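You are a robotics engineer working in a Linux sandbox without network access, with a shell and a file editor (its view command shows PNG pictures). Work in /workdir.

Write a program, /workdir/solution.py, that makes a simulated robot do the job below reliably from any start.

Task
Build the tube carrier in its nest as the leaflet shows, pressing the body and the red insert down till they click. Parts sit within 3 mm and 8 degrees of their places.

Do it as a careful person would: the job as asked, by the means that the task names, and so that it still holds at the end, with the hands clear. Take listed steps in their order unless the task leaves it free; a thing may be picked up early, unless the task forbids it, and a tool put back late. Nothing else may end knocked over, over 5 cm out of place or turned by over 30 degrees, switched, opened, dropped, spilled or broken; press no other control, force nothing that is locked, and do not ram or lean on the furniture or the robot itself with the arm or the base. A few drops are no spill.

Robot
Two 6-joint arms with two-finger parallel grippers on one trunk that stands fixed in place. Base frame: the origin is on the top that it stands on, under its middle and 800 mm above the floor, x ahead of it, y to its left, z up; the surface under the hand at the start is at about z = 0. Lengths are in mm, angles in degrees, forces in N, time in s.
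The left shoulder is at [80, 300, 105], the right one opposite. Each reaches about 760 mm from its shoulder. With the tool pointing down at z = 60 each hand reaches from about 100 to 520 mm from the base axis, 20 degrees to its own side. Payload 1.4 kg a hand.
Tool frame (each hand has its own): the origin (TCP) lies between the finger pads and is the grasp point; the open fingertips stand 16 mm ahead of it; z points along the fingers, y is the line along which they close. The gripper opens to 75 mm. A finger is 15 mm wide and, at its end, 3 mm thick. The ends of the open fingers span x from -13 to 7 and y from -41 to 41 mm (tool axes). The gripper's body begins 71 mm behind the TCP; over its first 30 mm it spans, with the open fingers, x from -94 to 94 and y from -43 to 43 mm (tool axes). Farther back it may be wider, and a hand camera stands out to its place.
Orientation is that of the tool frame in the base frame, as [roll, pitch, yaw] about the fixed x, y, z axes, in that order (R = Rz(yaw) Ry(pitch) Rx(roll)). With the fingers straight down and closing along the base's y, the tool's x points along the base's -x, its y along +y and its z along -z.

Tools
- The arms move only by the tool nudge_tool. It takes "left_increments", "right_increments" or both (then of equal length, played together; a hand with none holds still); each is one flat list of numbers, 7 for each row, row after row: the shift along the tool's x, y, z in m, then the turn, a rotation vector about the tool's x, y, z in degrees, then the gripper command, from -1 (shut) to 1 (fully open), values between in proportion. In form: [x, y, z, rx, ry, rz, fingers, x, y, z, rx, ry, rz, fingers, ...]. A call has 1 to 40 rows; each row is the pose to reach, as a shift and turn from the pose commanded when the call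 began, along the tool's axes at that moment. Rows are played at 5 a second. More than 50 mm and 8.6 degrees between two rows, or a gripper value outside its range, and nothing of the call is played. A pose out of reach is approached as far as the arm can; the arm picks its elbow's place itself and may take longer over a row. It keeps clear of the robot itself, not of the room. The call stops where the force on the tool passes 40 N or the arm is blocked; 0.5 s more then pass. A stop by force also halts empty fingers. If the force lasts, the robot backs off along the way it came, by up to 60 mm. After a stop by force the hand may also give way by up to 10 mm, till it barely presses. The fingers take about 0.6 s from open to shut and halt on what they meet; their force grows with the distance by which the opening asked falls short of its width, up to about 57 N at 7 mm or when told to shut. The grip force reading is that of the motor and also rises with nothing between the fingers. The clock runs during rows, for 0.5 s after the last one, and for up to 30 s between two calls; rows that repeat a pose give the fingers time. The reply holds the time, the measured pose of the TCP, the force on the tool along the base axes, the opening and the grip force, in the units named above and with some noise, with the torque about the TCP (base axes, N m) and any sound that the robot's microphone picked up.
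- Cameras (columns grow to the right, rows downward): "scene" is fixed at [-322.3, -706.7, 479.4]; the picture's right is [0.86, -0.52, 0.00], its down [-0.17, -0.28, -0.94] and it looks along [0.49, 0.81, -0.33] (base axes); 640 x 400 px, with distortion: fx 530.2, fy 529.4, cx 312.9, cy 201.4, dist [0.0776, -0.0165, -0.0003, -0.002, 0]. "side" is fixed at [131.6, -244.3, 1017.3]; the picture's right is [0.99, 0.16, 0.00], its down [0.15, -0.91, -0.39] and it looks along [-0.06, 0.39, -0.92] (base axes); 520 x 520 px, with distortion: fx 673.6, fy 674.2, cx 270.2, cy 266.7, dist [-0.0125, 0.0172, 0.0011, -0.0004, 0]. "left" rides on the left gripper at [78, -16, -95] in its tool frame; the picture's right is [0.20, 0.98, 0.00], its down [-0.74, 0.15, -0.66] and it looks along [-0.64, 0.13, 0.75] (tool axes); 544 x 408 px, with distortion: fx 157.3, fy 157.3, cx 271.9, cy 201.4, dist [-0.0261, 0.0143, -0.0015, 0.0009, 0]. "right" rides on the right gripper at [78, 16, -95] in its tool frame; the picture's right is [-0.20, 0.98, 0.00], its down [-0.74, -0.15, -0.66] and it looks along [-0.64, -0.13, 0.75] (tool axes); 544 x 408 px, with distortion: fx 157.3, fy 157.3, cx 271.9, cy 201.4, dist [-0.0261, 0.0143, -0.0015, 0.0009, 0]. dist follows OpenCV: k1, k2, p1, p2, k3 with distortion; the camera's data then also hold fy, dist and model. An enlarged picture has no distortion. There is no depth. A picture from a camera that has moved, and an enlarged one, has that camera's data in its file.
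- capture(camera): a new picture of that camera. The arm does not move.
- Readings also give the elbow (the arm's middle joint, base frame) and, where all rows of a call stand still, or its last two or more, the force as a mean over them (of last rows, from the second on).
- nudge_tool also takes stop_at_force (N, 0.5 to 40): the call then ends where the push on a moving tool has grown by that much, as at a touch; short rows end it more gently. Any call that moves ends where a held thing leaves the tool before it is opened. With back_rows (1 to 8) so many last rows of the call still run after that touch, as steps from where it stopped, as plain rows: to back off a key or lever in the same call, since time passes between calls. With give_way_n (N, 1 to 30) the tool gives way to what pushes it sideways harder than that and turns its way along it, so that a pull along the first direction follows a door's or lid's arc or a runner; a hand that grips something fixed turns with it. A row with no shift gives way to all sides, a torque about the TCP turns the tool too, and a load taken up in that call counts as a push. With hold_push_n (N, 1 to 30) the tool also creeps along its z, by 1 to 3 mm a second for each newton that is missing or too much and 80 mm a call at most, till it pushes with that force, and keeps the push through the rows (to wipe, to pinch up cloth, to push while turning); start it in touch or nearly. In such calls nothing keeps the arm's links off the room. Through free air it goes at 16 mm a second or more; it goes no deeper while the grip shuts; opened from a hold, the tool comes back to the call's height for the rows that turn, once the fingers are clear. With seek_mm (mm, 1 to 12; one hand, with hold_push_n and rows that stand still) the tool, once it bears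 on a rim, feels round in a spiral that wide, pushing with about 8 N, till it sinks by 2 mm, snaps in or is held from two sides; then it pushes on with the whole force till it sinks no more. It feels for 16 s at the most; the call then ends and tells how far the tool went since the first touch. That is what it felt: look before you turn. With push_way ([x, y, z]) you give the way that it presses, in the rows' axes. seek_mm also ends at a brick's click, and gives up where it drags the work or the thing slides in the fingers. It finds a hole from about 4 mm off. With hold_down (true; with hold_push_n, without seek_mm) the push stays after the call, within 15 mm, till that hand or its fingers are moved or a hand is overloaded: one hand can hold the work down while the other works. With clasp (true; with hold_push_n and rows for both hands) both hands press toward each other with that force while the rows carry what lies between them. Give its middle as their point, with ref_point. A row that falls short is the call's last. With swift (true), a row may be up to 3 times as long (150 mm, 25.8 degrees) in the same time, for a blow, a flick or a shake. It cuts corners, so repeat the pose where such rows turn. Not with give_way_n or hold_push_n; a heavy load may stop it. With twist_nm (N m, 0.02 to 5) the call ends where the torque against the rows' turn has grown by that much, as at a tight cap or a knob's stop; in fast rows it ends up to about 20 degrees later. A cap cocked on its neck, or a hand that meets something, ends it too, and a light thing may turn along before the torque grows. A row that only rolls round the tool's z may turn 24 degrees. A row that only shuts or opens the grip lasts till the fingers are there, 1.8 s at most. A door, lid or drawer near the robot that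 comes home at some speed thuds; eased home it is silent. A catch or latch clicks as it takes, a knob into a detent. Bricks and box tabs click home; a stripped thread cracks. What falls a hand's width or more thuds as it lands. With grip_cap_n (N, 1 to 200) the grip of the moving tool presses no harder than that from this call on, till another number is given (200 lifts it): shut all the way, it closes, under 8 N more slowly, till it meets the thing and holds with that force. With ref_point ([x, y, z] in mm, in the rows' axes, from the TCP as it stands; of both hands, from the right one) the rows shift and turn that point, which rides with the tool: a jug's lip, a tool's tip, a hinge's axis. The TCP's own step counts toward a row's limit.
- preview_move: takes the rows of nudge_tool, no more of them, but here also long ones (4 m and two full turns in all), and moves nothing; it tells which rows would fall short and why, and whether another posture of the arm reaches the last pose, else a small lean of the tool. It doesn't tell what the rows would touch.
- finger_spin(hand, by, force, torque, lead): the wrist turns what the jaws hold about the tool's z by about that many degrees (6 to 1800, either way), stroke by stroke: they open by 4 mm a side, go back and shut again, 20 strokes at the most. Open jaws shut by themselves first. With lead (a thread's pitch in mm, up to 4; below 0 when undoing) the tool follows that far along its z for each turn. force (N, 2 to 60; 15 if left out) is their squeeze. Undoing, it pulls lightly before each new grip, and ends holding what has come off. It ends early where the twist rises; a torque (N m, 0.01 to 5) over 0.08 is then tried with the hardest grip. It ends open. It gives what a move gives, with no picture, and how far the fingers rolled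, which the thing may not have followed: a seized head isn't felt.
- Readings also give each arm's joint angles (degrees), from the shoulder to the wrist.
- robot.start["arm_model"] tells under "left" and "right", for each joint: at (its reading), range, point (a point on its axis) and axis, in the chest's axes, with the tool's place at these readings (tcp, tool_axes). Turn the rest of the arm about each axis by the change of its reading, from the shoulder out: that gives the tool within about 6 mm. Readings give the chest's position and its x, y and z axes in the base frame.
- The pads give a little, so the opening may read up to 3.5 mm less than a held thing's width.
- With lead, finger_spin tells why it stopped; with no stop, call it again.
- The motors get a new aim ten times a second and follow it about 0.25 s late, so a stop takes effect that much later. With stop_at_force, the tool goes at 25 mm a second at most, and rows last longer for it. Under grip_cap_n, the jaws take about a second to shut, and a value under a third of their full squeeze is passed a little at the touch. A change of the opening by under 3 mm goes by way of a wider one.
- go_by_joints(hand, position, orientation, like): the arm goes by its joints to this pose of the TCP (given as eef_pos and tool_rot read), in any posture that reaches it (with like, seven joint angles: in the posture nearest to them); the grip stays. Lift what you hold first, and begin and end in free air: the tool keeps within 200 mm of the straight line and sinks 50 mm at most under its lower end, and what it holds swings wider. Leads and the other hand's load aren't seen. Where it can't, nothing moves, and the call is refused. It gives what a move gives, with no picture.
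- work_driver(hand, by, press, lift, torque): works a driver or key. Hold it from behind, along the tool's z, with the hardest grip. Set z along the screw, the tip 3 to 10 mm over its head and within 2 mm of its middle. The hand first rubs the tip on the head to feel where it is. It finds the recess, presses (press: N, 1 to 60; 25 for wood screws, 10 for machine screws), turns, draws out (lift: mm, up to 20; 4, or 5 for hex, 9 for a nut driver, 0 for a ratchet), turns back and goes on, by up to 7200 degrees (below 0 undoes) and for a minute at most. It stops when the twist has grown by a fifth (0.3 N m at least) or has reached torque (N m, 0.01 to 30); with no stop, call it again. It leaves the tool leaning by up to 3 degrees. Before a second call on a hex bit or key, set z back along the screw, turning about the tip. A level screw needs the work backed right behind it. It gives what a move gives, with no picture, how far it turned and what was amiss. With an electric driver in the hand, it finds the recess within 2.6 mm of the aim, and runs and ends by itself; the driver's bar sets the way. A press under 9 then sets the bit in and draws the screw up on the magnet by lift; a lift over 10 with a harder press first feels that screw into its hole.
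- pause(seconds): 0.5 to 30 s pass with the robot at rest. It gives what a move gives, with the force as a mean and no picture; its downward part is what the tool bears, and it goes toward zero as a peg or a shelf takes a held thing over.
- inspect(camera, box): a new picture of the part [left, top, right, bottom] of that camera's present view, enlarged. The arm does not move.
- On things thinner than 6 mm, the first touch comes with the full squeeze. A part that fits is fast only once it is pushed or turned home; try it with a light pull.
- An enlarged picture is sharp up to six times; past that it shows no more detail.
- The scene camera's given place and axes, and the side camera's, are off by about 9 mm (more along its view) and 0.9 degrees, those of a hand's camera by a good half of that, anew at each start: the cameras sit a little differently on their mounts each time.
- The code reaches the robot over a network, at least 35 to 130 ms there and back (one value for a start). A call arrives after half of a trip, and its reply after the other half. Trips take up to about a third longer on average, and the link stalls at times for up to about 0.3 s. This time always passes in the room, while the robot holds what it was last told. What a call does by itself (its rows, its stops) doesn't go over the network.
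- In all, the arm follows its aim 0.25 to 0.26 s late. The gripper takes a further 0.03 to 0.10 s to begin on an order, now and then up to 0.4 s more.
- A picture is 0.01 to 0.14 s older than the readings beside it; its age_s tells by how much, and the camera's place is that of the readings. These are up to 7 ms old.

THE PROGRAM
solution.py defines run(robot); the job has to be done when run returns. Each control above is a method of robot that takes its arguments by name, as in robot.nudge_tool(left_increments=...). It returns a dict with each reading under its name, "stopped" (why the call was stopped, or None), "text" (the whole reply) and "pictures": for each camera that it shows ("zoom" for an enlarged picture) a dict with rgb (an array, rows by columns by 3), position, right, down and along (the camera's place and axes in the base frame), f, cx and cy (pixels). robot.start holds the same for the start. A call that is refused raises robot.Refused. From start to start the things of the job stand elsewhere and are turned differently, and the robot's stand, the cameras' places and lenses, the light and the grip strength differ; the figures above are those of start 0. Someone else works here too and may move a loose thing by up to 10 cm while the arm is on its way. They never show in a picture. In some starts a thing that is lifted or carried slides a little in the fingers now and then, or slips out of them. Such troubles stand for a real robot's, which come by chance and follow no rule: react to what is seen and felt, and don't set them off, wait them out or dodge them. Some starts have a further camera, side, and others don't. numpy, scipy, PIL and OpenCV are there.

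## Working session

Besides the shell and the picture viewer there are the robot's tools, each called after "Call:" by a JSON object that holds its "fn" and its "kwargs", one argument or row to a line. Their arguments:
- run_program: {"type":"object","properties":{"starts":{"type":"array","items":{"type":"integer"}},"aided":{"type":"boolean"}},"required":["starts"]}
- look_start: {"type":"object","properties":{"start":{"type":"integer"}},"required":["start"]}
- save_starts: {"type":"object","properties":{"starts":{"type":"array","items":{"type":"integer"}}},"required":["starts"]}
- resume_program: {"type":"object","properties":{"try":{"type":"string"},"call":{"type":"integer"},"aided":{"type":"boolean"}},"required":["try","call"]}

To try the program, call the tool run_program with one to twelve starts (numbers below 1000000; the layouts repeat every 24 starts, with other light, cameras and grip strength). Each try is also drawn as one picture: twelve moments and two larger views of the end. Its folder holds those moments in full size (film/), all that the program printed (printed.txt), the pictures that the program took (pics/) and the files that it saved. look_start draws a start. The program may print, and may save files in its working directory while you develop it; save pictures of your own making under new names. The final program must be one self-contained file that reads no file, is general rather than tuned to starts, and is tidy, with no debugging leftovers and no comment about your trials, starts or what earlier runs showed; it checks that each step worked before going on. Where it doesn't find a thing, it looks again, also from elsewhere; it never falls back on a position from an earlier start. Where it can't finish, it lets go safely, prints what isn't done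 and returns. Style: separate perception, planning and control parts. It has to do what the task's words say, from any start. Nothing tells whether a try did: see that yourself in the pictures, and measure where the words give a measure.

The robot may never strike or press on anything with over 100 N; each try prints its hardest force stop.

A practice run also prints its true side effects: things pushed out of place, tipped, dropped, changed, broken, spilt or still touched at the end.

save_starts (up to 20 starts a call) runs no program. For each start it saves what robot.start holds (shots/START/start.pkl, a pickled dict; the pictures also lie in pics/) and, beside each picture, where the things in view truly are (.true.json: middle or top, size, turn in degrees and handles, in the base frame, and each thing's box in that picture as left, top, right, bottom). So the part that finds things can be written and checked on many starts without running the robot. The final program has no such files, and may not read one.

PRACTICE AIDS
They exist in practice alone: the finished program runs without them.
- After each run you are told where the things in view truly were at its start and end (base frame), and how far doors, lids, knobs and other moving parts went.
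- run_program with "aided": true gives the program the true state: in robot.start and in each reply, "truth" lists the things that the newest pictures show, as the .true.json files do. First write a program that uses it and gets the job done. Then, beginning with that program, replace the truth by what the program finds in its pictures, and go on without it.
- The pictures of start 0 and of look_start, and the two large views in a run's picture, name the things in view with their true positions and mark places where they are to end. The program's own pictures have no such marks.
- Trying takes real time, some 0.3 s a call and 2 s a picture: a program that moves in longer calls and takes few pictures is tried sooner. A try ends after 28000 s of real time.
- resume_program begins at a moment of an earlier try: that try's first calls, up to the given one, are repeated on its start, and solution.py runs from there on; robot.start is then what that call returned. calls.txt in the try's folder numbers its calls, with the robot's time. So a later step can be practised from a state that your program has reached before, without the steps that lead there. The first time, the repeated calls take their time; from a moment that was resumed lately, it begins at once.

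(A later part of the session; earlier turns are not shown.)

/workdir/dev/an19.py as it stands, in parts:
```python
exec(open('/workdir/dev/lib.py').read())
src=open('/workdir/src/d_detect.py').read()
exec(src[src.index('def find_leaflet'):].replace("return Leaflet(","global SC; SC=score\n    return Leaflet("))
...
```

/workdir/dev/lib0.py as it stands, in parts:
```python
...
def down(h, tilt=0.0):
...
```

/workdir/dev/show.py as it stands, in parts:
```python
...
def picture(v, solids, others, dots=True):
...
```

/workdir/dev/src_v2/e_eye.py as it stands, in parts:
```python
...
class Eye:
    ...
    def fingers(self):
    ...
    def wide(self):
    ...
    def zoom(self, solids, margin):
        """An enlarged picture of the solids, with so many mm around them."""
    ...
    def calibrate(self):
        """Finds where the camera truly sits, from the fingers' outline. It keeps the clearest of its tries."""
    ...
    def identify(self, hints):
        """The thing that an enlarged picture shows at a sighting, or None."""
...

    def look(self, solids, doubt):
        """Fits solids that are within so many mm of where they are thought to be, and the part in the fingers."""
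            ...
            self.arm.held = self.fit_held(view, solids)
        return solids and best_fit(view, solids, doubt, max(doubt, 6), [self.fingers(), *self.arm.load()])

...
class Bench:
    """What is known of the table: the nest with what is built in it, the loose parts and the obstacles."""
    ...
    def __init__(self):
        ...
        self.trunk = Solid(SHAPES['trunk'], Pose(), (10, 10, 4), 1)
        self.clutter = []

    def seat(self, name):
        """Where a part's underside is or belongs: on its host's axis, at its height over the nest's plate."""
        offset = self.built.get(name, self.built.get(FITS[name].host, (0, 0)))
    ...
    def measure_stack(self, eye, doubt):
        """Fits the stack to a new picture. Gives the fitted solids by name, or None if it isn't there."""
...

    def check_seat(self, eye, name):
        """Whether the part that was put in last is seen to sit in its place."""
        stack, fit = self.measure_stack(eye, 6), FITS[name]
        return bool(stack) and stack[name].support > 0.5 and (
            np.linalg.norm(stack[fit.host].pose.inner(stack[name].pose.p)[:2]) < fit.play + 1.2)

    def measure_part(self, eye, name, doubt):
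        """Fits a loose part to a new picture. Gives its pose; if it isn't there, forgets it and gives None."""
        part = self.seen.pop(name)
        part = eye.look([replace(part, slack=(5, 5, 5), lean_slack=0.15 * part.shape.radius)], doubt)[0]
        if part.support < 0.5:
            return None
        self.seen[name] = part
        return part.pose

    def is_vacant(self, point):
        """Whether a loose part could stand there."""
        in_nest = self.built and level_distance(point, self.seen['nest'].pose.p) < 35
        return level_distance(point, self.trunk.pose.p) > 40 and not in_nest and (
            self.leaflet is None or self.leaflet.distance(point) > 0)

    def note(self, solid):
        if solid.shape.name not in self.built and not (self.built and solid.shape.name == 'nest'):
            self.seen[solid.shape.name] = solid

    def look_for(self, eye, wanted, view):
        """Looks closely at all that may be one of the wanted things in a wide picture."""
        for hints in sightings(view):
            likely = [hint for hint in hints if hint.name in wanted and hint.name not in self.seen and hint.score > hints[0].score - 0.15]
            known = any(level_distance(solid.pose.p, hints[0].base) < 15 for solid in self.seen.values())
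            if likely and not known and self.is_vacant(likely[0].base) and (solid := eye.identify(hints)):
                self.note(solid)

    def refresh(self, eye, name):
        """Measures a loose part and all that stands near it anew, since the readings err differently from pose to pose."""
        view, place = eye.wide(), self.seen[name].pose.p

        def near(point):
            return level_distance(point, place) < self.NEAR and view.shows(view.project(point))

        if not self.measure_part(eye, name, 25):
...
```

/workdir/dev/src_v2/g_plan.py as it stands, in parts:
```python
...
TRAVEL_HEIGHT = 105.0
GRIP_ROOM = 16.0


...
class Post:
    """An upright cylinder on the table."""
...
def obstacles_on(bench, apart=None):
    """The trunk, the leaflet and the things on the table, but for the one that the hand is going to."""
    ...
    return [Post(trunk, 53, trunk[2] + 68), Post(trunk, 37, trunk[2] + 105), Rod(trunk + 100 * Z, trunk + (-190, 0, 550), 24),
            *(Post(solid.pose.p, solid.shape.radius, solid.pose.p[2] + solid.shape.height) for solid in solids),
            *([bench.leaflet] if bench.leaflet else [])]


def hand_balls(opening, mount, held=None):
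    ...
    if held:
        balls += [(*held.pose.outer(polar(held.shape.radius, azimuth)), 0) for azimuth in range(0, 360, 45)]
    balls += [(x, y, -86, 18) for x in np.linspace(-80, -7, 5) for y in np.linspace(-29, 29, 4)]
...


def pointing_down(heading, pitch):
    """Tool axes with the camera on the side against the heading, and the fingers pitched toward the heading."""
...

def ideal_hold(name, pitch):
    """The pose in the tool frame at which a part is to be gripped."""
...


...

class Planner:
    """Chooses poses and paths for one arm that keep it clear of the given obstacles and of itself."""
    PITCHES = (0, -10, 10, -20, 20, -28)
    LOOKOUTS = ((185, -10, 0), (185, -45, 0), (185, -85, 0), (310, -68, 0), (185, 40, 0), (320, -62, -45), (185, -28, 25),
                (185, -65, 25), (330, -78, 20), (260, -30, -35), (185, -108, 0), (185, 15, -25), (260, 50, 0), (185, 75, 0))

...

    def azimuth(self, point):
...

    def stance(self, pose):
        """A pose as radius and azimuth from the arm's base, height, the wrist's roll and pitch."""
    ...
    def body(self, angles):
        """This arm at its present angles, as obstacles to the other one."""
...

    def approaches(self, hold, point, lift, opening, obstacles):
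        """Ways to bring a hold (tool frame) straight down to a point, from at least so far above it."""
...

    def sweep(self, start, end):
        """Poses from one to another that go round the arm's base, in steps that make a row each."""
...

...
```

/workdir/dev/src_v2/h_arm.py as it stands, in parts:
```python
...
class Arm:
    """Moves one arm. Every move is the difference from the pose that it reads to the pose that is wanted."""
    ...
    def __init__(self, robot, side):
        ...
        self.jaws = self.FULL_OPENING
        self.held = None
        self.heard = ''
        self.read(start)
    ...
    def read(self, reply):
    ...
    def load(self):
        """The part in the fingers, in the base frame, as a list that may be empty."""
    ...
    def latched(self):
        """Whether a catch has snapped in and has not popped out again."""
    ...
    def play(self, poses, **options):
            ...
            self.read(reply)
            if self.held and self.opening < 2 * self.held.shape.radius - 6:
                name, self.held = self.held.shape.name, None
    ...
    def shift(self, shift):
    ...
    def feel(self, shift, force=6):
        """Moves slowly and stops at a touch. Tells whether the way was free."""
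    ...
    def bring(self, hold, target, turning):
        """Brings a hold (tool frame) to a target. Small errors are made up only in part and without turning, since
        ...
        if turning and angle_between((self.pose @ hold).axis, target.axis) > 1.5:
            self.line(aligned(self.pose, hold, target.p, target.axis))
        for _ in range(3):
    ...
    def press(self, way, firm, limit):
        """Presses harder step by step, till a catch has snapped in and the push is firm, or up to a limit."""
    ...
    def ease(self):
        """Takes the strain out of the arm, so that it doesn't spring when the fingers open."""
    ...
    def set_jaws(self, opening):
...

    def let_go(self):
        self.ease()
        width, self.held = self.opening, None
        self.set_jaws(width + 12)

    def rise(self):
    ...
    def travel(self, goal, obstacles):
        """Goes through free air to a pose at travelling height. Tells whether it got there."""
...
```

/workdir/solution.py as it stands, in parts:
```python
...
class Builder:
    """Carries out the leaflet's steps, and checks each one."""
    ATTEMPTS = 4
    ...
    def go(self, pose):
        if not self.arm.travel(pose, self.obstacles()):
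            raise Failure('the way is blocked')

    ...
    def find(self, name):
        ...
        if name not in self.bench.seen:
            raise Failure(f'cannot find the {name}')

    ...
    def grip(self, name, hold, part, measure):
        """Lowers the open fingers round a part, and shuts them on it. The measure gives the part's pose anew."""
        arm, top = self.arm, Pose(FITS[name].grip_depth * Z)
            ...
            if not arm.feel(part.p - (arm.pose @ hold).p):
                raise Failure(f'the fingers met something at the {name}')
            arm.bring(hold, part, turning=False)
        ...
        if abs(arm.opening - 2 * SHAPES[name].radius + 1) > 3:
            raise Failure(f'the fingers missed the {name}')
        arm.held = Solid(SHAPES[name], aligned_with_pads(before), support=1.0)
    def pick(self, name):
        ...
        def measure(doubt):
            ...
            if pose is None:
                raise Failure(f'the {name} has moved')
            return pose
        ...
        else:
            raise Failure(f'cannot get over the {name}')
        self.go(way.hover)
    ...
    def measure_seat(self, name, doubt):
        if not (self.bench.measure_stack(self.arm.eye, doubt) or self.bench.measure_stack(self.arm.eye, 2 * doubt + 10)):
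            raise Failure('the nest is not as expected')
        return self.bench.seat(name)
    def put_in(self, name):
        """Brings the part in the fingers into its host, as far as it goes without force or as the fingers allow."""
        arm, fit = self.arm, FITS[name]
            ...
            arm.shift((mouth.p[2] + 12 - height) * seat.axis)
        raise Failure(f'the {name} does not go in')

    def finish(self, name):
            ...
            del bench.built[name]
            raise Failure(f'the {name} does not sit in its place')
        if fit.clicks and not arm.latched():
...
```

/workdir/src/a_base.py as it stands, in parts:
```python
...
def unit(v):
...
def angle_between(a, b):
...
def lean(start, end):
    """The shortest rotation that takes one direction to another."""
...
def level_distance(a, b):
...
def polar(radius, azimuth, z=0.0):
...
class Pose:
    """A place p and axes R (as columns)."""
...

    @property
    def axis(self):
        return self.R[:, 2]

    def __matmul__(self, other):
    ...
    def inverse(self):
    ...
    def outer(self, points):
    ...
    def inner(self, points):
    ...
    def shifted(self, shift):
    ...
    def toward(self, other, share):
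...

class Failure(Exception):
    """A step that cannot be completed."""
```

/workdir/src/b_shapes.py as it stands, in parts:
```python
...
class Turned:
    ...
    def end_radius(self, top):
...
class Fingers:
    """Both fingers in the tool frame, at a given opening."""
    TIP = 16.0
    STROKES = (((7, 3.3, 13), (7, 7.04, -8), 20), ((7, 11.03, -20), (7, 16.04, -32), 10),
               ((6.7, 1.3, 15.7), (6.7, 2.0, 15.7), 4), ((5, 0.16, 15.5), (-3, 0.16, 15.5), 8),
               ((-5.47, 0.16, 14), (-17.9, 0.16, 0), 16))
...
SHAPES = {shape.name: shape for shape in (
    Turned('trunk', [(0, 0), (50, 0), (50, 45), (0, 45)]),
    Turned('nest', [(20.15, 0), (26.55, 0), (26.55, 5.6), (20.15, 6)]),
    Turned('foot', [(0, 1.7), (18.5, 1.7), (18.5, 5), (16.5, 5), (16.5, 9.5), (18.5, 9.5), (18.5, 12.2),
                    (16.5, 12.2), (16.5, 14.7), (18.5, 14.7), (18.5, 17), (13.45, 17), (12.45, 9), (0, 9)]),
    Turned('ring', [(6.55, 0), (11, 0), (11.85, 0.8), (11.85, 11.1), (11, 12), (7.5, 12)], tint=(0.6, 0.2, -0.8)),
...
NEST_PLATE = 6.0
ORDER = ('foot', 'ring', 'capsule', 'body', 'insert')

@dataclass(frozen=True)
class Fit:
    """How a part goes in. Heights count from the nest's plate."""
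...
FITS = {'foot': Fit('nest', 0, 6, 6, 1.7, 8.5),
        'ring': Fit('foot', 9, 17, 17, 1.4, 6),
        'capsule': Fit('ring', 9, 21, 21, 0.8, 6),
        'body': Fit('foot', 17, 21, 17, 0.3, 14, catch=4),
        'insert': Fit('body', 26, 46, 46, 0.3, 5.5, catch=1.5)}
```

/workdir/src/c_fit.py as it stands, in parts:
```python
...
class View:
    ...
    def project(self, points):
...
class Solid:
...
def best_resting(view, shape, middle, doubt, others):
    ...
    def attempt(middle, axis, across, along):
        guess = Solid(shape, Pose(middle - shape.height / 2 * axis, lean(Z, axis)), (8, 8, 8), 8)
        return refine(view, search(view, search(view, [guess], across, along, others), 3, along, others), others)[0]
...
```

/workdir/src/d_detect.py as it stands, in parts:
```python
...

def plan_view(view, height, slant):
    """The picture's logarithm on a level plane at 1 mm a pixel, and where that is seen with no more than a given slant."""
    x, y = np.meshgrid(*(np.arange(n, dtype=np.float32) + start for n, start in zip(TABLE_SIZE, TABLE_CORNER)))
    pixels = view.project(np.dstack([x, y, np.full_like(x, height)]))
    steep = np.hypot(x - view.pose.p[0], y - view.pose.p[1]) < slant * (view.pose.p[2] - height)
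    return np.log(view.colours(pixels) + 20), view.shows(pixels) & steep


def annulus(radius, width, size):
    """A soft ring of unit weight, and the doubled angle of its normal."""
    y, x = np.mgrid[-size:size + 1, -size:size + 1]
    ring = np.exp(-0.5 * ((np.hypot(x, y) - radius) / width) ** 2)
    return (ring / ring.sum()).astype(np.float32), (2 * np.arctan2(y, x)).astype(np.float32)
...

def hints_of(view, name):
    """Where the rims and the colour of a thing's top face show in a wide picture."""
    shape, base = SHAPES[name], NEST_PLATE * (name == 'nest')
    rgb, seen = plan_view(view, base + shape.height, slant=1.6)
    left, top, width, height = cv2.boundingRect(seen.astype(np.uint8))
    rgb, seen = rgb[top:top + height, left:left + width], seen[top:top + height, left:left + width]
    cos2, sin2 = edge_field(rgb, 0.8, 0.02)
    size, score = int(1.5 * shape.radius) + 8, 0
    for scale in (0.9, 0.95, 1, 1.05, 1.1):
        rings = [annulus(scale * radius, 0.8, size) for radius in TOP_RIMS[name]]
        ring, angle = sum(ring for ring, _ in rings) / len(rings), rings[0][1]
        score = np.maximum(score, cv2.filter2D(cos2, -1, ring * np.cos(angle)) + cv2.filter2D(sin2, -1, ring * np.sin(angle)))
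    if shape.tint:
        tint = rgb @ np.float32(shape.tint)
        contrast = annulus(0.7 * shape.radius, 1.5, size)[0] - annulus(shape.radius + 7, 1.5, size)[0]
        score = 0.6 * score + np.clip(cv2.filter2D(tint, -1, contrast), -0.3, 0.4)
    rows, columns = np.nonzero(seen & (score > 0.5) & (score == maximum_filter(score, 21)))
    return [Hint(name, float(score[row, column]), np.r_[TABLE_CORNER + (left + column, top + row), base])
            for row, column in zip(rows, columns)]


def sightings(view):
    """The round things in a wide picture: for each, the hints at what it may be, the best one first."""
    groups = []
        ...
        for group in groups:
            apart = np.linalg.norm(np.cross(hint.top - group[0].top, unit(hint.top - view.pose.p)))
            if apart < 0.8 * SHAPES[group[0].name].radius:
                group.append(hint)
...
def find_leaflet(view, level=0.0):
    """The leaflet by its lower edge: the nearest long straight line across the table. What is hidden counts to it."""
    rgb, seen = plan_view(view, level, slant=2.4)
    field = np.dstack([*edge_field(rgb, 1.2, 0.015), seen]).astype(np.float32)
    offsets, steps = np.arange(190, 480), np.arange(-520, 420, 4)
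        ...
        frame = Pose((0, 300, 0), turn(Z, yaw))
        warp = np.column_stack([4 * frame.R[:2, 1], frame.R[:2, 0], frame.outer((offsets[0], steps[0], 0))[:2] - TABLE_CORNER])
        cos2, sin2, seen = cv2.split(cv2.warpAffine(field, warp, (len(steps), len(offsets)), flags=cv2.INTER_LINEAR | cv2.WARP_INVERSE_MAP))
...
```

```bash
cd /workdir && python - <<'E'
def edit(path, *pairs):
    s = open(path).read()
    for a, b in pairs:
        if isinstance(a, tuple):
            i = s.index(a[0]); j = s.index(a[1], i) if a[1] else len(s); s = s[:i] + b + s[j:]
        else:
            assert s.count(a) == 1, (path, a, s.count(a)); s = s.replace(a, b)
    open(path, 'w').write(s)
open('dev/ed.py','w').write('''def edit(path, *pairs):
    s = open(path).read()
    for a, b in pairs:
        if isinstance(a, tuple):
            i = s.index(a[0]); j = s.index(a[1], i) if a[1] else len(s); s = s[:i] + b + s[j:]
        else:
            assert s.count(a) == 1, (path, a, s.count(a)); s = s.replace(a, b)
    open(path, 'w').write(s)
''')
edit('src/a_base.py', ('''class Failure(Exception):''', '''def upward(pose):
    """The way up from a part: along its axis if it stands on either end, else plumb."""
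    return pose.axis * np.sign(pose.axis[2]) if abs(pose.axis[2]) > 0.9 else Z


def off_line(offset, direction):
    return float(np.linalg.norm(np.cross(offset, unit(direction))))


class Failure(Exception):'''))
edit('src/c_fit.py', ('''    @property
    def middle(self):
        return self.pose.outer(self.shape.height / 2 * Z)
''', '''    @classmethod
    def about(cls, shape, middle, axis=Z, **options):
        return cls(shape, Pose(middle - shape.height / 2 * axis, lean(Z, axis)), **options)

    @property
    def middle(self):
        return self.pose.outer(self.shape.height / 2 * Z)

    @property
    def extent(self):
        """How far it extends from its middle: sideways, and up or down."""
        tilt = np.radians(angle_between(self.pose.axis, upward(self.pose)))
        along, radius = self.shape.height / 2, self.shape.radius
        return np.hypot(radius, along * np.sin(tilt)), along * abs(np.cos(tilt)) + radius * np.sin(tilt)

    @property
    def footing(self):
        """The point under its middle on which it rests."""
        return self.middle - self.extent[1] * upward(self.pose)
'''), ("guess = Solid(shape, Pose(middle - shape.height / 2 * axis, lean(Z, axis)), (8, 8, 8), 8)", "guess = Solid.about(shape, middle, axis, slack=(8, 8, 8), lean_slack=8)"))

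edit('src/d_detect.py', (("def annulus(", "@dataclass\nclass Hint"), '''def annulus(radius, width):
    """A soft ring of unit weight, and the doubled angle of its normal."""
    size = int(radius + 3 * width) + 1
    y, x = np.mgrid[-size:size + 1, -size:size + 1]
    ring = np.exp(-0.5 * ((np.hypot(x, y) - radius) / width) ** 2)
    return (ring / ring.sum()).astype(np.float32), (2 * np.arctan2(y, x)).astype(np.float32)


def roundness(field, radius, width):
    """For each pixel: how well the edges on a ring about it run along that ring."""
    ring, angle = annulus(radius, width)
    return cv2.filter2D(field[0], -1, ring * np.cos(angle)) + cv2.filter2D(field[1], -1, ring * np.sin(angle))


def tint_contrast(plan, shape):
    """For each pixel: how much more of a part's tint there is within its radius than around it."""
    tint = plan @ np.float32(shape.tint)
    inside, around = (cv2.filter2D(tint, -1, annulus(radius, 1.5)[0]) for radius in (0.7 * shape.radius, shape.radius + 7))
    return inside - around


def peaks(score, least, spacing, corner, height):
    """The scores and points of a plan's local maxima, the highest first."""
    rows, columns = np.nonzero((score > least) & (score == maximum_filter(score, spacing)))
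    found = [(float(score[row, column]), np.r_[corner + (column, row), height]) for row, column in zip(rows, columns)]
    return sorted(found, key=lambda peak: -peak[0])


'''), (("def plan_view(", "def annulus("), '''def plan_view(view, height, slant):
    """The picture's logarithm laid on a level plane at 1 mm a pixel, where that is seen with no more than a given
    slant, and the place of its first pixel."""
    x, y = np.meshgrid(*(np.arange(n, dtype=np.float32) + start for n, start in zip(TABLE_SIZE, TABLE_CORNER)))
    pixels = view.project(np.dstack([x, y, np.full_like(x, height)]))
    seen = view.shows(pixels) & (np.hypot(x - view.pose.p[0], y - view.pose.p[1]) < slant * (view.pose.p[2] - height))
    left, top, columns, rows = cv2.boundingRect(seen.astype(np.uint8))
    part = np.s_[top:top + rows + 1, left:left + columns + 1]
    return np.log(view.colours(pixels[part]) + 20), seen[part], TABLE_CORNER + (left, top)


'''), (("def hints_of(", "def sightings("), '''def hints_of(view, name):
    """Where the rims and the colour of a thing's top face show in a wide picture."""
    shape, base = SHAPES[name], NEST_PLATE * (name == 'nest')
    plan, seen, corner = plan_view(view, base + shape.height, slant=1.6)
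    field = edge_field(plan, 0.8, 0.02)
    score = np.max([np.mean([roundness(field, scale * radius, 0.8) for radius in TOP_RIMS[name]], axis=0)
                    for scale in (0.9, 0.95, 1, 1.05, 1.1)], axis=0)
    if shape.tint:
        score = 0.6 * score + np.clip(tint_contrast(plan, shape), -0.3, 0.4)
    return [Hint(name, *peak) for peak in peaks(score * seen, 0.5, 21, corner, base)]


def blobs_of(view, shape):
    """Points at which a wide picture shows something of a part's size and colour, however it may lie."""
    height, radius = 0.8 * shape.radius, np.hypot(shape.radius, 0.35 * shape.height)
    plan, seen, corner = plan_view(view, height, slant=1.4)
    score = roundness(edge_field(plan, 0.8, 0.02) * seen, radius, 0.15 * radius) * radius / 6
    if shape.tint:
        score = 0.4 * np.tanh(score) + np.tanh(1.5 * tint_contrast(plan, shape))
    return [point for _, point in peaks(score * seen, 0.8, 27, corner, height)]


'''), ("            apart = np.linalg.norm(np.cross(hint.top - group[0].top, unit(hint.top - view.pose.p)))\n            if apart < 0.8 * SHAPES[group[0].name].radius:",
      "            if off_line(hint.top - group[0].top, hint.top - view.pose.p) < 0.8 * SHAPES[group[0].name].radius:"),
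 ("    rgb, seen = plan_view(view, level, slant=2.4)\n    field = np.dstack([*edge_field(rgb, 1.2, 0.015), seen])", "    plan, seen, corner = plan_view(view, level, slant=2.4)\n    field = np.dstack([*edge_field(plan, 1.2, 0.015), seen])"),
 ("[:2] - TABLE_CORNER])", "[:2] - corner])"))

edit('src/e_eye.py', ('''    def look(self, solids, doubt):''', '''    def recognise(self, shape, middle, doubt, known):
        """The likeliest way in which a part rests near a point. The edges of known things, given as groups of solids,
        don't count for it."""
        view = self.zoom([Solid.about(shape, middle), *(solid for group in known for solid in group)], doubt + 8)
        others = [self.fingers()]
        for group in known:
            group = refine(view, search(view, group, 25, 20, others), others)
            if support(group) > 0.55:
                others += group
                view.discount(np.concatenate([solid.outline(view, group)[0] for solid in group]))
        return best_resting(view, shape, middle, doubt, others)

    def look(self, solids, doubt, beside=()):'''),
 ("[self.fingers(), *self.arm.load()])", "[self.fingers(), *self.arm.load(), *beside])"),
 ("        self.clutter = []\n\n    def seat", "        self.clutter = []\n        self.upset = False      # whether loose parts may have fallen over\n\n    def seat"),
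 (("    def check_seat(", "    def note("), '''    def check_seat(self, eye, name):
        """Whether a part that has just gone into the nest is seen to sit in its place. If so, it counts as built."""
        fit = FITS[name]
        self.built[name] = self.seen['nest'].pose.inner(self.seat(name).p)[:2]
        stack = self.measure_stack(eye, 8)
        if not (stack and stack[name].support > 0.5 and
                np.linalg.norm(stack[fit.host].pose.inner(stack[name].pose.p)[:2]) < fit.play + 1.2):
            del self.built[name]
        return name in self.built

    def neighbours(self, point, within, apart):
        """The known things near a point, but for one, as groups of solids."""
        groups = [self.stack() if name == 'nest' else [solid] for name, solid in self.seen.items() if name != apart]
        return [group for group in groups if level_distance(group[0].middle, point) < within]

    def measure_part(self, eye, name, doubt):
        """Fits a loose part to a new picture. Gives its pose; if it isn't there, forgets it and gives None."""
        part = self.seen.pop(name)
        beside = sum(self.neighbours(part.middle, 35, name), [])
        part = eye.look([replace(part, slack=(5, 5, 5), lean_slack=0.15 * part.shape.radius)], doubt, beside)[0]
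        if part.support < 0.5:
            return None
        self.seen[name] = part
        return part.pose

    def recognise(self, eye, name, point, doubt):
        """Looks for a loose part near a point, however it may lie. Tells whether it is there."""
        self.seen.pop(name, None)
        part = eye.recognise(SHAPES[name], point, doubt, self.neighbours(point, 60, name))
        if part.support > 0.6 and -25 < part.footing[2] < FITS[name].mouth + 35:
            self.seen[name] = part
        return name in self.seen

    def is_open(self, point):
        """Whether a point lies on the open table."""
        return level_distance(point, self.trunk.pose.p) > 40 and (self.leaflet is None or self.leaflet.distance(point) > -12)

    def is_vacant(self, point):
        """Whether a loose part could stand there."""
        return self.is_open(point) and not (self.built and level_distance(point, self.seen['nest'].pose.p) < 35)

'''),
 (("    def refresh(", None), '''    def look_for_fallen(self, eye, name, view):
        """Looks closely at all that may be a fallen part in a wide picture, and at the nest if that is near."""
        shape = SHAPES[name]
        points = [point for point in blobs_of(view, shape)
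                  if self.is_open(point) and (shape.tint or not self.neighbours(point, 12, name))][:4]
        mouth = self.seat(name).outer((FITS[name].mouth - FITS[name].seat + shape.height / 4) * Z)
        if level_distance(mouth, view.pose.p) < self.NEAR and view.shows(view.project(mouth)):
            points.append(mouth)
        return any(self.recognise(eye, name, point, 15) for point in points)

    def refresh(self, eye, name):
        """Measures a loose part and all that stands near it anew, since the readings err differently from pose to pose."""
        view, place = eye.wide(), self.seen[name].footing

        def near(point):
            return level_distance(point, place) < self.NEAR and view.shows(view.project(point))

        if self.built and near(self.seen['nest'].pose.p):
            self.measure_stack(eye, 25)
        if self.upset:
            self.recognise(eye, name, self.seen[name].middle, 25)
        elif not self.measure_part(eye, name, 25):
            return
        if name not in self.seen:
            return
        place = self.seen[name].footing
        if near(self.trunk.pose.p + 40 * unit(place - self.trunk.pose.p)):
            trunk = Solid(SHAPES['trunk'], Pose(place[2] * Z, lean(Z, upward(self.seen[name].pose))), (10, 10, 3), 0.5)
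            trunk = refine(view, search(view, [trunk], 30, 10, [eye.fingers()]), [eye.fingers()])[0]
            self.trunk = trunk if trunk.support > 0.5 else self.trunk
        self.clutter = []
        for hints in reversed(sightings(view)):
            point = hints[0].base
            if near(point) and hints[0].score > 0.6 and self.is_vacant(point) and level_distance(point, place) > 20:
                solid = eye.identify(hints)
                if solid and solid.shape.name != name:
                    self.note(solid)
                elif hints[0].score > 0.8:
                    self.clutter.append(Solid(SHAPES[hints[0].name], Pose(point)))
        if self.leaflet and self.leaflet.distance(place) < self.NEAR:
            leaflet = find_leaflet(view, place[2])
            if leaflet and leaflet.agrees_with(self.leaflet, place):
                self.leaflet = Leaflet(leaflet.frame, self.leaflet.span)


'''),
 ('''        if self.upset:
            self.recognise(eye, name, self.seen[name].middle, 25)
        elif not self.measure_part(eye, name, 25):
            return
''', '''        if self.upset:
            self.recognise(eye, name, self.seen[name].middle, 25)
        else:
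            self.measure_part(eye, name, 25)
'''))

edit('src/g_plan.py',
 ("GRIP_ROOM = 16.0\n", "GRIP_ROOMS = 16.0, 9.0      # how much wider than a part the fingers open: freely, and in tight places\nLEANS = -35, 42             # the pitches at which palm and camera still clear the table\n"),
 ("*(Post(solid.pose.p, solid.shape.radius, solid.pose.p[2] + solid.shape.height) for solid in solids),", "*(Post(solid.middle, solid.extent[0], solid.middle[2] + solid.extent[1]) for solid in solids),"),
 ("        balls += [(*held.pose.outer(polar(held.shape.radius, azimuth)), 0) for azimuth in range(0, 360, 45)]",
  "        balls += [(*held.pose.outer(polar(held.shape.radius, azimuth, z)), 0)\n                  for azimuth in range(0, 360, 45) for z in (0, held.shape.height)]"),
 (("def ideal_hold(", "class Planner:"), '''def end_hold(shape, pitch):
    """How a standing part is to lie in the tool frame when it is gripped."""
    up, tip = pointing_down(0, pitch)[2], np.array([0.5, 0, Fingers.TIP])
    top = min(Fingers.CORNERS @ up) + FITS[shape.name].grip_depth
    return Solid.about(shape, tip + up * (top - shape.height / 2 - up @ tip), up)


def is_endwise(axis):
    """Whether the fingers close on the two ends of a part with this axis (tool frame)."""
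    return abs(axis[1]) > 0.7


def between_pads(axis):
    """The direction that a part's axis (tool frame) takes when the fingers shut on it."""
    return unit(axis * ((0, 1, 0) if is_endwise(axis) else (1, 0, 1)))


def faces_hand(axis):
    """Whether it is a part's top end, rather than its underside, that the fingers take."""
    return axis[2] < 0.15


def side_hold(shape, axis):
    """How a fallen part is to lie in the tool frame when it is gripped, for about a given direction of its axis."""
    axis, pad = between_pads(axis), np.array([0.5, 0, Fingers.TIP - min(shape.radius - 4.5, 3.5)])
    along = 0 if is_endwise(axis) else (shape.height / 2 - 4.5) * (1 if faces_hand(axis) else -1)
    return Solid.about(shape, pad - along * axis, axis)


def grip_width(held):
    axis = held.pose.axis
    return held.shape.height if is_endwise(axis) else 2 * held.shape.end_radius(faces_hand(axis))


def gripped(part):
    """How a part (tool frame) comes to lie when the fingers shut on it."""
    axis = between_pads(part.pose.axis)
    flipped = part.shape.reversible and axis[2] > 0
    return Solid.about(part.shape, part.middle * (1, 0, 1), -axis if flipped else axis, support=1.0)


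def upright_pitch(held):
    """The hand's pitch at which what it holds stands upright; half a turn where there is none."""
    x, _, z = held.pose.axis
    return 180 if is_endwise(held.pose.axis) else np.degrees(np.arctan2(-x, -z))


def fingertips_over(held):
    """How far the fingertips are over the underside of the part that they hold."""
    return min(held.pose.inner(Fingers.CORNERS)[:, 2])


def aligned(hand, hold, target):
    """The hand's pose, with the least turn, that puts a hold (tool frame) on a target's point and along its axis."""
    R = lean(hand.R @ hold.axis, target.axis) @ hand.R
    return Pose(target.p - R @ hold.p, R)


@dataclass
class Approach:
    """A way straight down: the part as held, the fingers' opening, the poses at its end and at its beginning, the
    least clearance and how good it is."""
    hold: Solid
    opening: float
    pose: Pose
    hover: Pose
    clearance: float
    merit: float


'''),
 ("    PITCHES = (0, -10, 10, -20, 20, -28)\n", "    PITCHES = (0, -10, 10, -20, 20, -28)\n    ROLLS = range(-130, 131, 10)\n"),
 (("    def approaches(", "    def sweep("), '''    def rate(self, hold, poses, room, obstacles, lift=30):
        """The approaches that end at these poses, from at least so far above."""
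        opening = grip_width(hold) + room
        hovers = [pose.shifted(max(TRAVEL_HEIGHT - pose.p[2], lift) * Z) for pose in poses]
        columns = [pose.toward(hover, share) for pose, hover in zip(poses, hovers) for share in (0, 0.2, 0.5, 1)]
        clearance = self.clearance(columns, opening, obstacles).reshape(len(poses), -1).min(axis=1)
        rolls = np.abs([self.stance(pose)[3] for pose in poses])
        merit = np.minimum(clearance, 12 + 0.25 * (np.minimum(clearance, 28) - 12)) - 0.02 * rolls
        return [Approach(hold, opening, *way) for way in zip(poses, hovers, clearance, merit)]

    def end_approaches(self, hold, target, room, obstacles, lift=30):
        """Ways down to an upright target from all sides; a pitched hand counts less."""
        poses = [aligned(Pose(R=pointing_down(self.azimuth(target.p) + roll, 0)), hold.pose, target) for roll in self.ROLLS]
        return [replace(way, merit=way.merit - 0.25 * abs(upright_pitch(hold))) for way in self.rate(hold, poses, room, obstacles, lift)]

    def side_approaches(self, part, room, obstacles):
        """Ways down to a fallen part; the nearer to upright it can then be turned, the more they count."""
        ways = []
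        for pitch in (LEANS[0], -22, 0, 22, 33, LEANS[1]):
            for roll in self.ROLLS:
                hand = Pose(R=pointing_down(self.azimuth(part.middle) + roll, pitch))
                hold = side_hold(part.shape, part.pose.axis @ hand.R)
                if angle_between(hand.R @ hold.pose.axis, part.pose.axis) < (13 if is_endwise(hold.pose.axis) else 6):
                    way, = self.rate(hold, [aligned(hand, hold.pose, part.pose)], room, obstacles)
                    upright = upright_pitch(gripped(hold))
                    ways.append(replace(way, merit=way.merit - 0.1 * abs(upright - np.clip(upright, *LEANS))))
        return ways

    def free_places(self, held, start, obstacles):
        """Ways to set a part down on the open table, as upright as can be and with room to lean back for the next grip."""
        upright, inward = upright_pitch(held), np.sign(self.base[1])
        pitch = 0 if is_endwise(held.pose.axis) else np.clip(upright, *LEANS)
        stances = [(radius, inward * azimuth, 22, roll) for radius in (170, 210, 250) for azimuth in range(-60, 21, 16)
                   for roll in range(-120, 121, 30)]
        ways = self.rate(held, [self.pose((*stance, pitch)) for stance in stances], GRIP_ROOMS[0], obstacles)
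        next_pitch = 0 if abs(upright - pitch) < 30 else 0.8 * LEANS[int(pitch < 0)]
        onward = self.rate(held, [self.pose((*stance, next_pitch)) for stance in stances], GRIP_ROOMS[0], obstacles)
        for way, then in zip(ways, onward):
            space = min(thing.distance(way.pose.p * (1, 1, 0)) for thing in obstacles) - 40
            way.merit = min(way.merit, then.merit, space) - 0.01 * level_distance(way.pose.p, start.p)
        return ways

'''))
edit('src/b_shapes.py', ("    TIP = 16.0\n", "    TIP = 16.0\n    CORNERS = np.array([(-4.5, 0, TIP), (7, 0, TIP)])\n"))

edit('src/h_arm.py',
 ("self.opening < 2 * self.held.shape.radius - 6:", "self.opening < self.width - 4:"),
 ("        self.held = None\n        self.heard", "        self.held, self.width = None, 0.0\n        self.heard"),
 ("aligned(self.pose, hold, target.p, target.axis)", "aligned(self.pose, hold, target)"),
 ('''    def let_go(self):
        self.ease()
        width, self.held = self.opening, None
        self.set_jaws(width + 12)
''', '''    def shut_on(self, part):
        """Shuts the fingers on a part (tool frame). Tells whether they have stopped at its width."""
        self.set_jaws(0)
        if abs(self.opening + 1 - grip_width(part)) < 3:
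            self.held, self.width = gripped(part), self.opening
        return self.held is not None

    def let_go(self):
        self.ease()
        self.held = None
        self.set_jaws(self.opening + 12)
'''))
E
cat > src/i_job.py <<'E'
# ======================================================================================================
# The job
# ======================================================================================================

class Builder:
    """Carries out the leaflet's steps, and checks each one."""
    ATTEMPTS = 8
    PRESS_FORCES = 14, 30
    LEAST_CLEARANCE = -2

    def __init__(self, robot):
        self.arm, self.idle = Arm(robot, 'left'), Arm(robot, 'right')
        self.mishaps = (Failure, robot.Refused)
        self.bench = Bench()
        self.shunned = []
        self.done = []

    def obstacles(self, apart=None):
        return obstacles_on(self.bench, apart) + self.idle.planner.body(self.idle.angles)

    def go(self, pose):
        if not self.arm.travel(pose, self.obstacles()):
            raise Failure('the way is blocked')

    # ---- finding things

    def lookouts(self):
        """Opens the fingers and takes the hand to one clear lookout after another."""
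        arm = self.arm
        for lookout in arm.planner.lookouts():
            arm.jaws = arm.FULL_OPENING
            if arm.planner.clearance([lookout], arm.jaws, self.obstacles())[0] > 12 and arm.travel(lookout, self.obstacles()):
                yield lookout

    def survey(self, wanted):
        """Looks from where the hand is, then from the lookouts, till the wanted things are found."""
        eye, bench, lookouts = self.arm.eye, self.bench, self.lookouts()

        def missing():
            return [name for name in wanted if name not in bench.seen]

        while missing():
            eye.calibrate()
            view = eye.wide()
            bench.leaflet = bench.leaflet or find_leaflet(view)
            bench.look_for(eye, missing(), view)
            for name in missing():
                if bench.upset and name in FITS:
                    bench.look_for_fallen(eye, name, view)
            if missing() and next(lookouts, None) is None:
                return

    def find(self, name):
        self.survey([name])
        if name not in self.bench.seen:
            raise Failure(f'cannot find the {name}')

    # ---- choosing ways

    def best(self, ways):
        return max(ways, key=self.merit)

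    def merit(self, way):
        """An approach that is like one that has failed counts less."""
        return way.merit - 6 * sum(distance < 40 and angle < 25 for distance, angle in map(way.hover.gap, self.shunned))

    def way_to_seat(self, hold):
        name = hold.shape.name
        lift = FITS[name].mouth - FITS[name].seat + 22
        return self.best(self.arm.planner.end_approaches(hold, self.bench.seat(name), GRIP_ROOMS[0], self.obstacles('nest'), lift))

    def ways_to_standing(self, part, room):
        """Approaches to an upright part, rated by the room both to pick it up and to put it in."""
        planner, ways = self.arm.planner, []
        for pitch in planner.PITCHES:
            hold = end_hold(part.shape, pitch)
            onward = self.way_to_seat(hold)
            ways += [replace(way, merit=min(way.merit, onward.merit) + 0.1 * way.merit)
                     for way in planner.end_approaches(hold, part.pose, room, self.obstacles(part.shape.name))]
            if self.merit(self.best(ways)) > 12:
                break
        return ways

    def ways_to_part(self, name):
        """The approaches to a loose part that have room enough."""
        part, ways = self.bench.seen[name], []
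        for room in GRIP_ROOMS:
            if part.pose.axis[2] > 0.9:
                found = self.ways_to_standing(part, room)
            else:
                found = self.arm.planner.side_approaches(part, room, self.obstacles(name))
            ways += [way for way in found if way.clearance > self.LEAST_CLEARANCE]
            if ways and self.best(ways).clearance > 5:
                break
        return ways

    # ---- steering by sight

    def line_up(self, hold, target, above, measure, within):
        """Steps down toward a point so far above a target, looking after each step, till the hold is close over it.
        The measure gives the target anew; so does this method."""
        for gap, doubt in ((20, 8), (7, 5), (4.5, 3), (3.5, 3), (2.5, 3), (2.5, 3), (2.5, 3)):
            self.arm.bring(hold(), target.shifted((above + gap) * upward(target)), turning=gap > 5)
            target = measure(doubt)
            if gap < 5 and off_line((self.arm.pose @ hold()).p - target.p, upward(target)) < within:
                break
        return target

    # ---- picking up

    def get_over(self, name):
        """Brings the open hand over a loose part, and gives the approach that suits what it sees from there."""
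        arm, bench = self.arm, self.bench
        for tolerance in (3, 6, 12, 24):
            self.find(name)
            if not (ways := self.ways_to_part(name)):
                del bench.seen[name]
                raise Failure(f'there is no room to grip the {name}')
            way = self.best(ways)
            arm.jaws = way.opening
            self.go(way.hover)
            bench.refresh(arm.eye, name)
            ways = self.ways_to_part(name) if name in bench.seen else []
            close = [way for way in ways if max(arm.pose.gap(way.hover)) < 40]
            if close and self.merit(way := self.best(close)) > self.merit(self.best(ways)) - tolerance:
                arm.jaws = way.opening
                self.go(way.hover)
                return way
        raise Failure(f'cannot get over the {name}')

    def grip(self, way):
        """Lowers the open fingers round a part, and shuts them on it."""
        arm, bench, hold, name = self.arm, self.bench, way.hold.pose, way.hold.shape.name

        def measure(doubt):
            pose = bench.measure_part(arm.eye, name, doubt)
            if pose is None:
                raise Failure(f'the {name} has moved')
            return pose

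        part = bench.seen[name]
        depth = part.extent[1] - min((way.pose.outer(Fingers.CORNERS) - part.middle) @ upward(part.pose))
        target = self.line_up(lambda: hold, measure(15), depth, measure, 1.5)
        for _ in range(3):
            if not arm.feel(target.p - (arm.pose @ hold).p):
                if np.linalg.norm(measure(3).p - (arm.pose @ hold).p) > 3.5:
                    raise Failure(f'the fingers met something at the {name}')
                break
            arm.bring(hold, target, turning=False)
            target = measure(3)
            if np.all(np.abs(arm.pose.inner(target.p) - hold.p) < (1.5, 2, 1)):
                break
        if not arm.shut_on(moved([bench.seen[name]], arm.pose.inverse())[0]):
            raise Failure(f'the fingers missed the {name}')

    def pick(self, name):
        arm = self.arm
        way = self.get_over(name)
        self.shunned.append(way.hover)
        self.grip(way)
        self.shunned.pop()
        arm.shift(20 * upward(self.bench.seen.pop(name).pose))
        arm.eye.look([], 6)
        arm.rise()

    def set_down(self):
        """Puts the part in the fingers on a free place on the table, as upright as the hand can lean."""
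        arm = self.arm
        self.go(self.best(arm.planner.free_places(arm.held, arm.pose, self.obstacles())).hover)
        arm.shift((25 - arm.load()[0].footing[2]) * Z)
        arm.feel(-55 * Z)
        part = arm.load()[0]
        arm.let_go()
        arm.rise()
        self.bench.seen[part.shape.name] = Solid(part.shape, Pose(part.footing))

    def fetch(self, name):
        """Gets a part into the fingers the right way up. One that has fallen over is turned upright stage by stage."""
        for _ in range(6):
            if not self.arm.held:
                self.pick(name)
            if abs(upright_pitch(self.arm.held)) < 33:
                return
            self.set_down()
        raise Failure(f'cannot turn the {name} upright')

    # ---- putting in

    def measure_seat(self, name, doubt):
        if not (self.bench.measure_stack(self.arm.eye, doubt) or self.bench.measure_stack(self.arm.eye, 2 * doubt + 10)):
            raise Failure('the nest is not as expected')
        return self.bench.seat(name)

    def put_in(self, name):
        """Brings the part in the fingers into its host, as far as it goes without force or as the fingers allow."""
        arm, fit = self.arm, FITS[name]
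        mouth, seat = fit.mouth - fit.seat, self.measure_seat(name, 25)
        for _ in range(4):
            seat = self.line_up(lambda: arm.held.pose, seat, mouth, lambda doubt: self.measure_seat(name, doubt), 0.8)
            for _ in range(3):
                rest = max(fit.catch, fit.rim - fit.seat + 1 - fingertips_over(arm.held))
                free = arm.feel(seat.outer((rest - 1) * Z) - arm.load()[0].pose.p)
                seat = self.measure_seat(name, 3)
                height = seat.inner(arm.load()[0].pose.p)[2]
                if height < rest + 1.5 or not free:
                    break
            if height < rest + 2.5:
                return
            arm.ease()
            arm.shift((mouth + 12 - height) * seat.axis)
        raise Failure(f'the {name} does not go in')

    def place(self, name):
        """Puts the part in the fingers in, presses it home if it has a catch, and lets it go."""
        arm, fit = self.arm, FITS[name]
        way = self.way_to_seat(arm.held)
        self.shunned.append(way.hover)
        self.go(way.hover)
        self.put_in(name)
        self.shunned.pop()
        up = self.bench.seat(name).axis
        if fit.clicks and fingertips_over(arm.held) > fit.rim - fit.seat + 0.5:
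            arm.press(-up, *self.PRESS_FORCES)
        arm.let_go()
        arm.shift(30 * up)

    def sits(self, name):
        """Whether a part that has left the fingers over the nest is in its place. One with a catch has to have clicked."""
        arm, bench = self.arm, self.bench
        if arm.held or 'nest' not in bench.seen or level_distance(arm.pose.p, bench.seen['nest'].pose.p) > 60:
            return False
        possible = arm.latched() or not FITS[name].clicks
        seated = possible and bench.check_seat(arm.eye, name)
        arm.rise()
        return seated or possible and bench.check_seat(arm.eye, name)

    # ---- the whole

    def recover(self):
        """Frees the hand after a step has gone wrong."""
        arm = self.arm
        arm.ease()
        if not arm.held and arm.jaws < arm.opening + 6:
            arm.set_jaws(max(arm.opening, arm.width) + 12)
        arm.rise()

    def add(self, name):
        """Tries till a part sits in its place."""
        trouble = None
        for attempt in range(self.ATTEMPTS):
            try:
                self.arm.heard = ''
                if attempt:
                    self.bench.upset = True
                    self.recover()
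                    if self.sits(name):
                        return
                    if self.arm.held and attempt % 3 == 2:
                        self.set_down()
                self.find('nest')
                self.fetch(name)
                self.place(name)
                if self.sits(name):
                    return
                raise Failure(f'the {name} does not sit in its place')
            except self.mishaps as mishap:
                trouble = mishap
        raise Failure(trouble)

    def build(self):
        self.survey(('nest', *ORDER))
        for name in ORDER:
            self.add(name)
            self.done.append(name)

    def withdraw(self):
        """Sets down what the hand still holds, and takes it away from the nest."""
        self.recover()
        if self.arm.held:
            self.set_down()
        for lookout in self.lookouts():
            if not self.bench.neighbours(lookout.p, 80, None):
                return


def run(robot):
    builder = Builder(robot)
    try:
        builder.build()
    except builder.mishaps as mishap:
        print(f'Not put in: {", ".join(ORDER[len(builder.done):])} ({mishap}).')
    try:
        builder.withdraw()
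    except builder.mishaps as mishap:
        print(f'The hand is not clear: {mishap}.')
E
dev/mk.sh final && python dev/names.py solution.py
```

```text
1570 solution.py
undefined: set()
unused: ['run']
```

```bash
cd /workdir; ls; ls dev src; wc -l src/*.py; cat dev/mk.sh
```

```text
__pycache__
dev
pics
runs
shots
solution.py
src
start0
dev:
a.png
an1.py
an10.py
an11.py
an12.py
an13.py
an14.py
an15.py
an16.py
an17.py
an18.py
an19.py
an2.py
an20.py
an21.py
an22.py
an23.py
an24.py
an25.py
an3.py
an4.py
an5.py
an6.py
an7.py
an8.py
an9.py
apex.pkl
b.png
bench.py
bench2.py
c.png
debug.py
e1.py
e2.py
e3.py
e4.py
e5.py
e6.py
e7.py
ed.py
fing.py
fing2.py
fing3.py
fit0.py
geo.py
hooks.py
kin.py
lib.py
lib0.py
mk.sh
mounts.pkl
names.py
o1.txt
o2.txt
obs.pkl
replay.py
sheet.py
sheet_left_0.png
sheet_left_1.png
sheet_scene_0.png
sheet_scene_1.png
sheet_side_0.png
sheet_side_1.png
show.py
src_v1
src_v2
truths.pkl

src:
a_base.py
b_shapes.py
c_fit.py
d_detect.py
e_eye.py
f_kin.py
g_plan.py
h_arm.py
i_job.py
  104 src/a_base.py
  129 src/b_shapes.py
  265 src/c_fit.py
  133 src/d_detect.py
  226 src/e_eye.py
   45 src/f_kin.py
  257 src/g_plan.py
  116 src/h_arm.py
  295 src/i_job.py
 1570 total
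#!/bin/bash
cd /workdir
if [ "$1" = final ]; then cat src/*.py > solution.py; else
 (cat src/*.py; echo; echo "_HOOKS = r'''"; cat dev/hooks.py $1; echo "'''"; cat dev/debug.py) > solution.py; fi
python -m py_compile solution.py && wc -l solution.py
```

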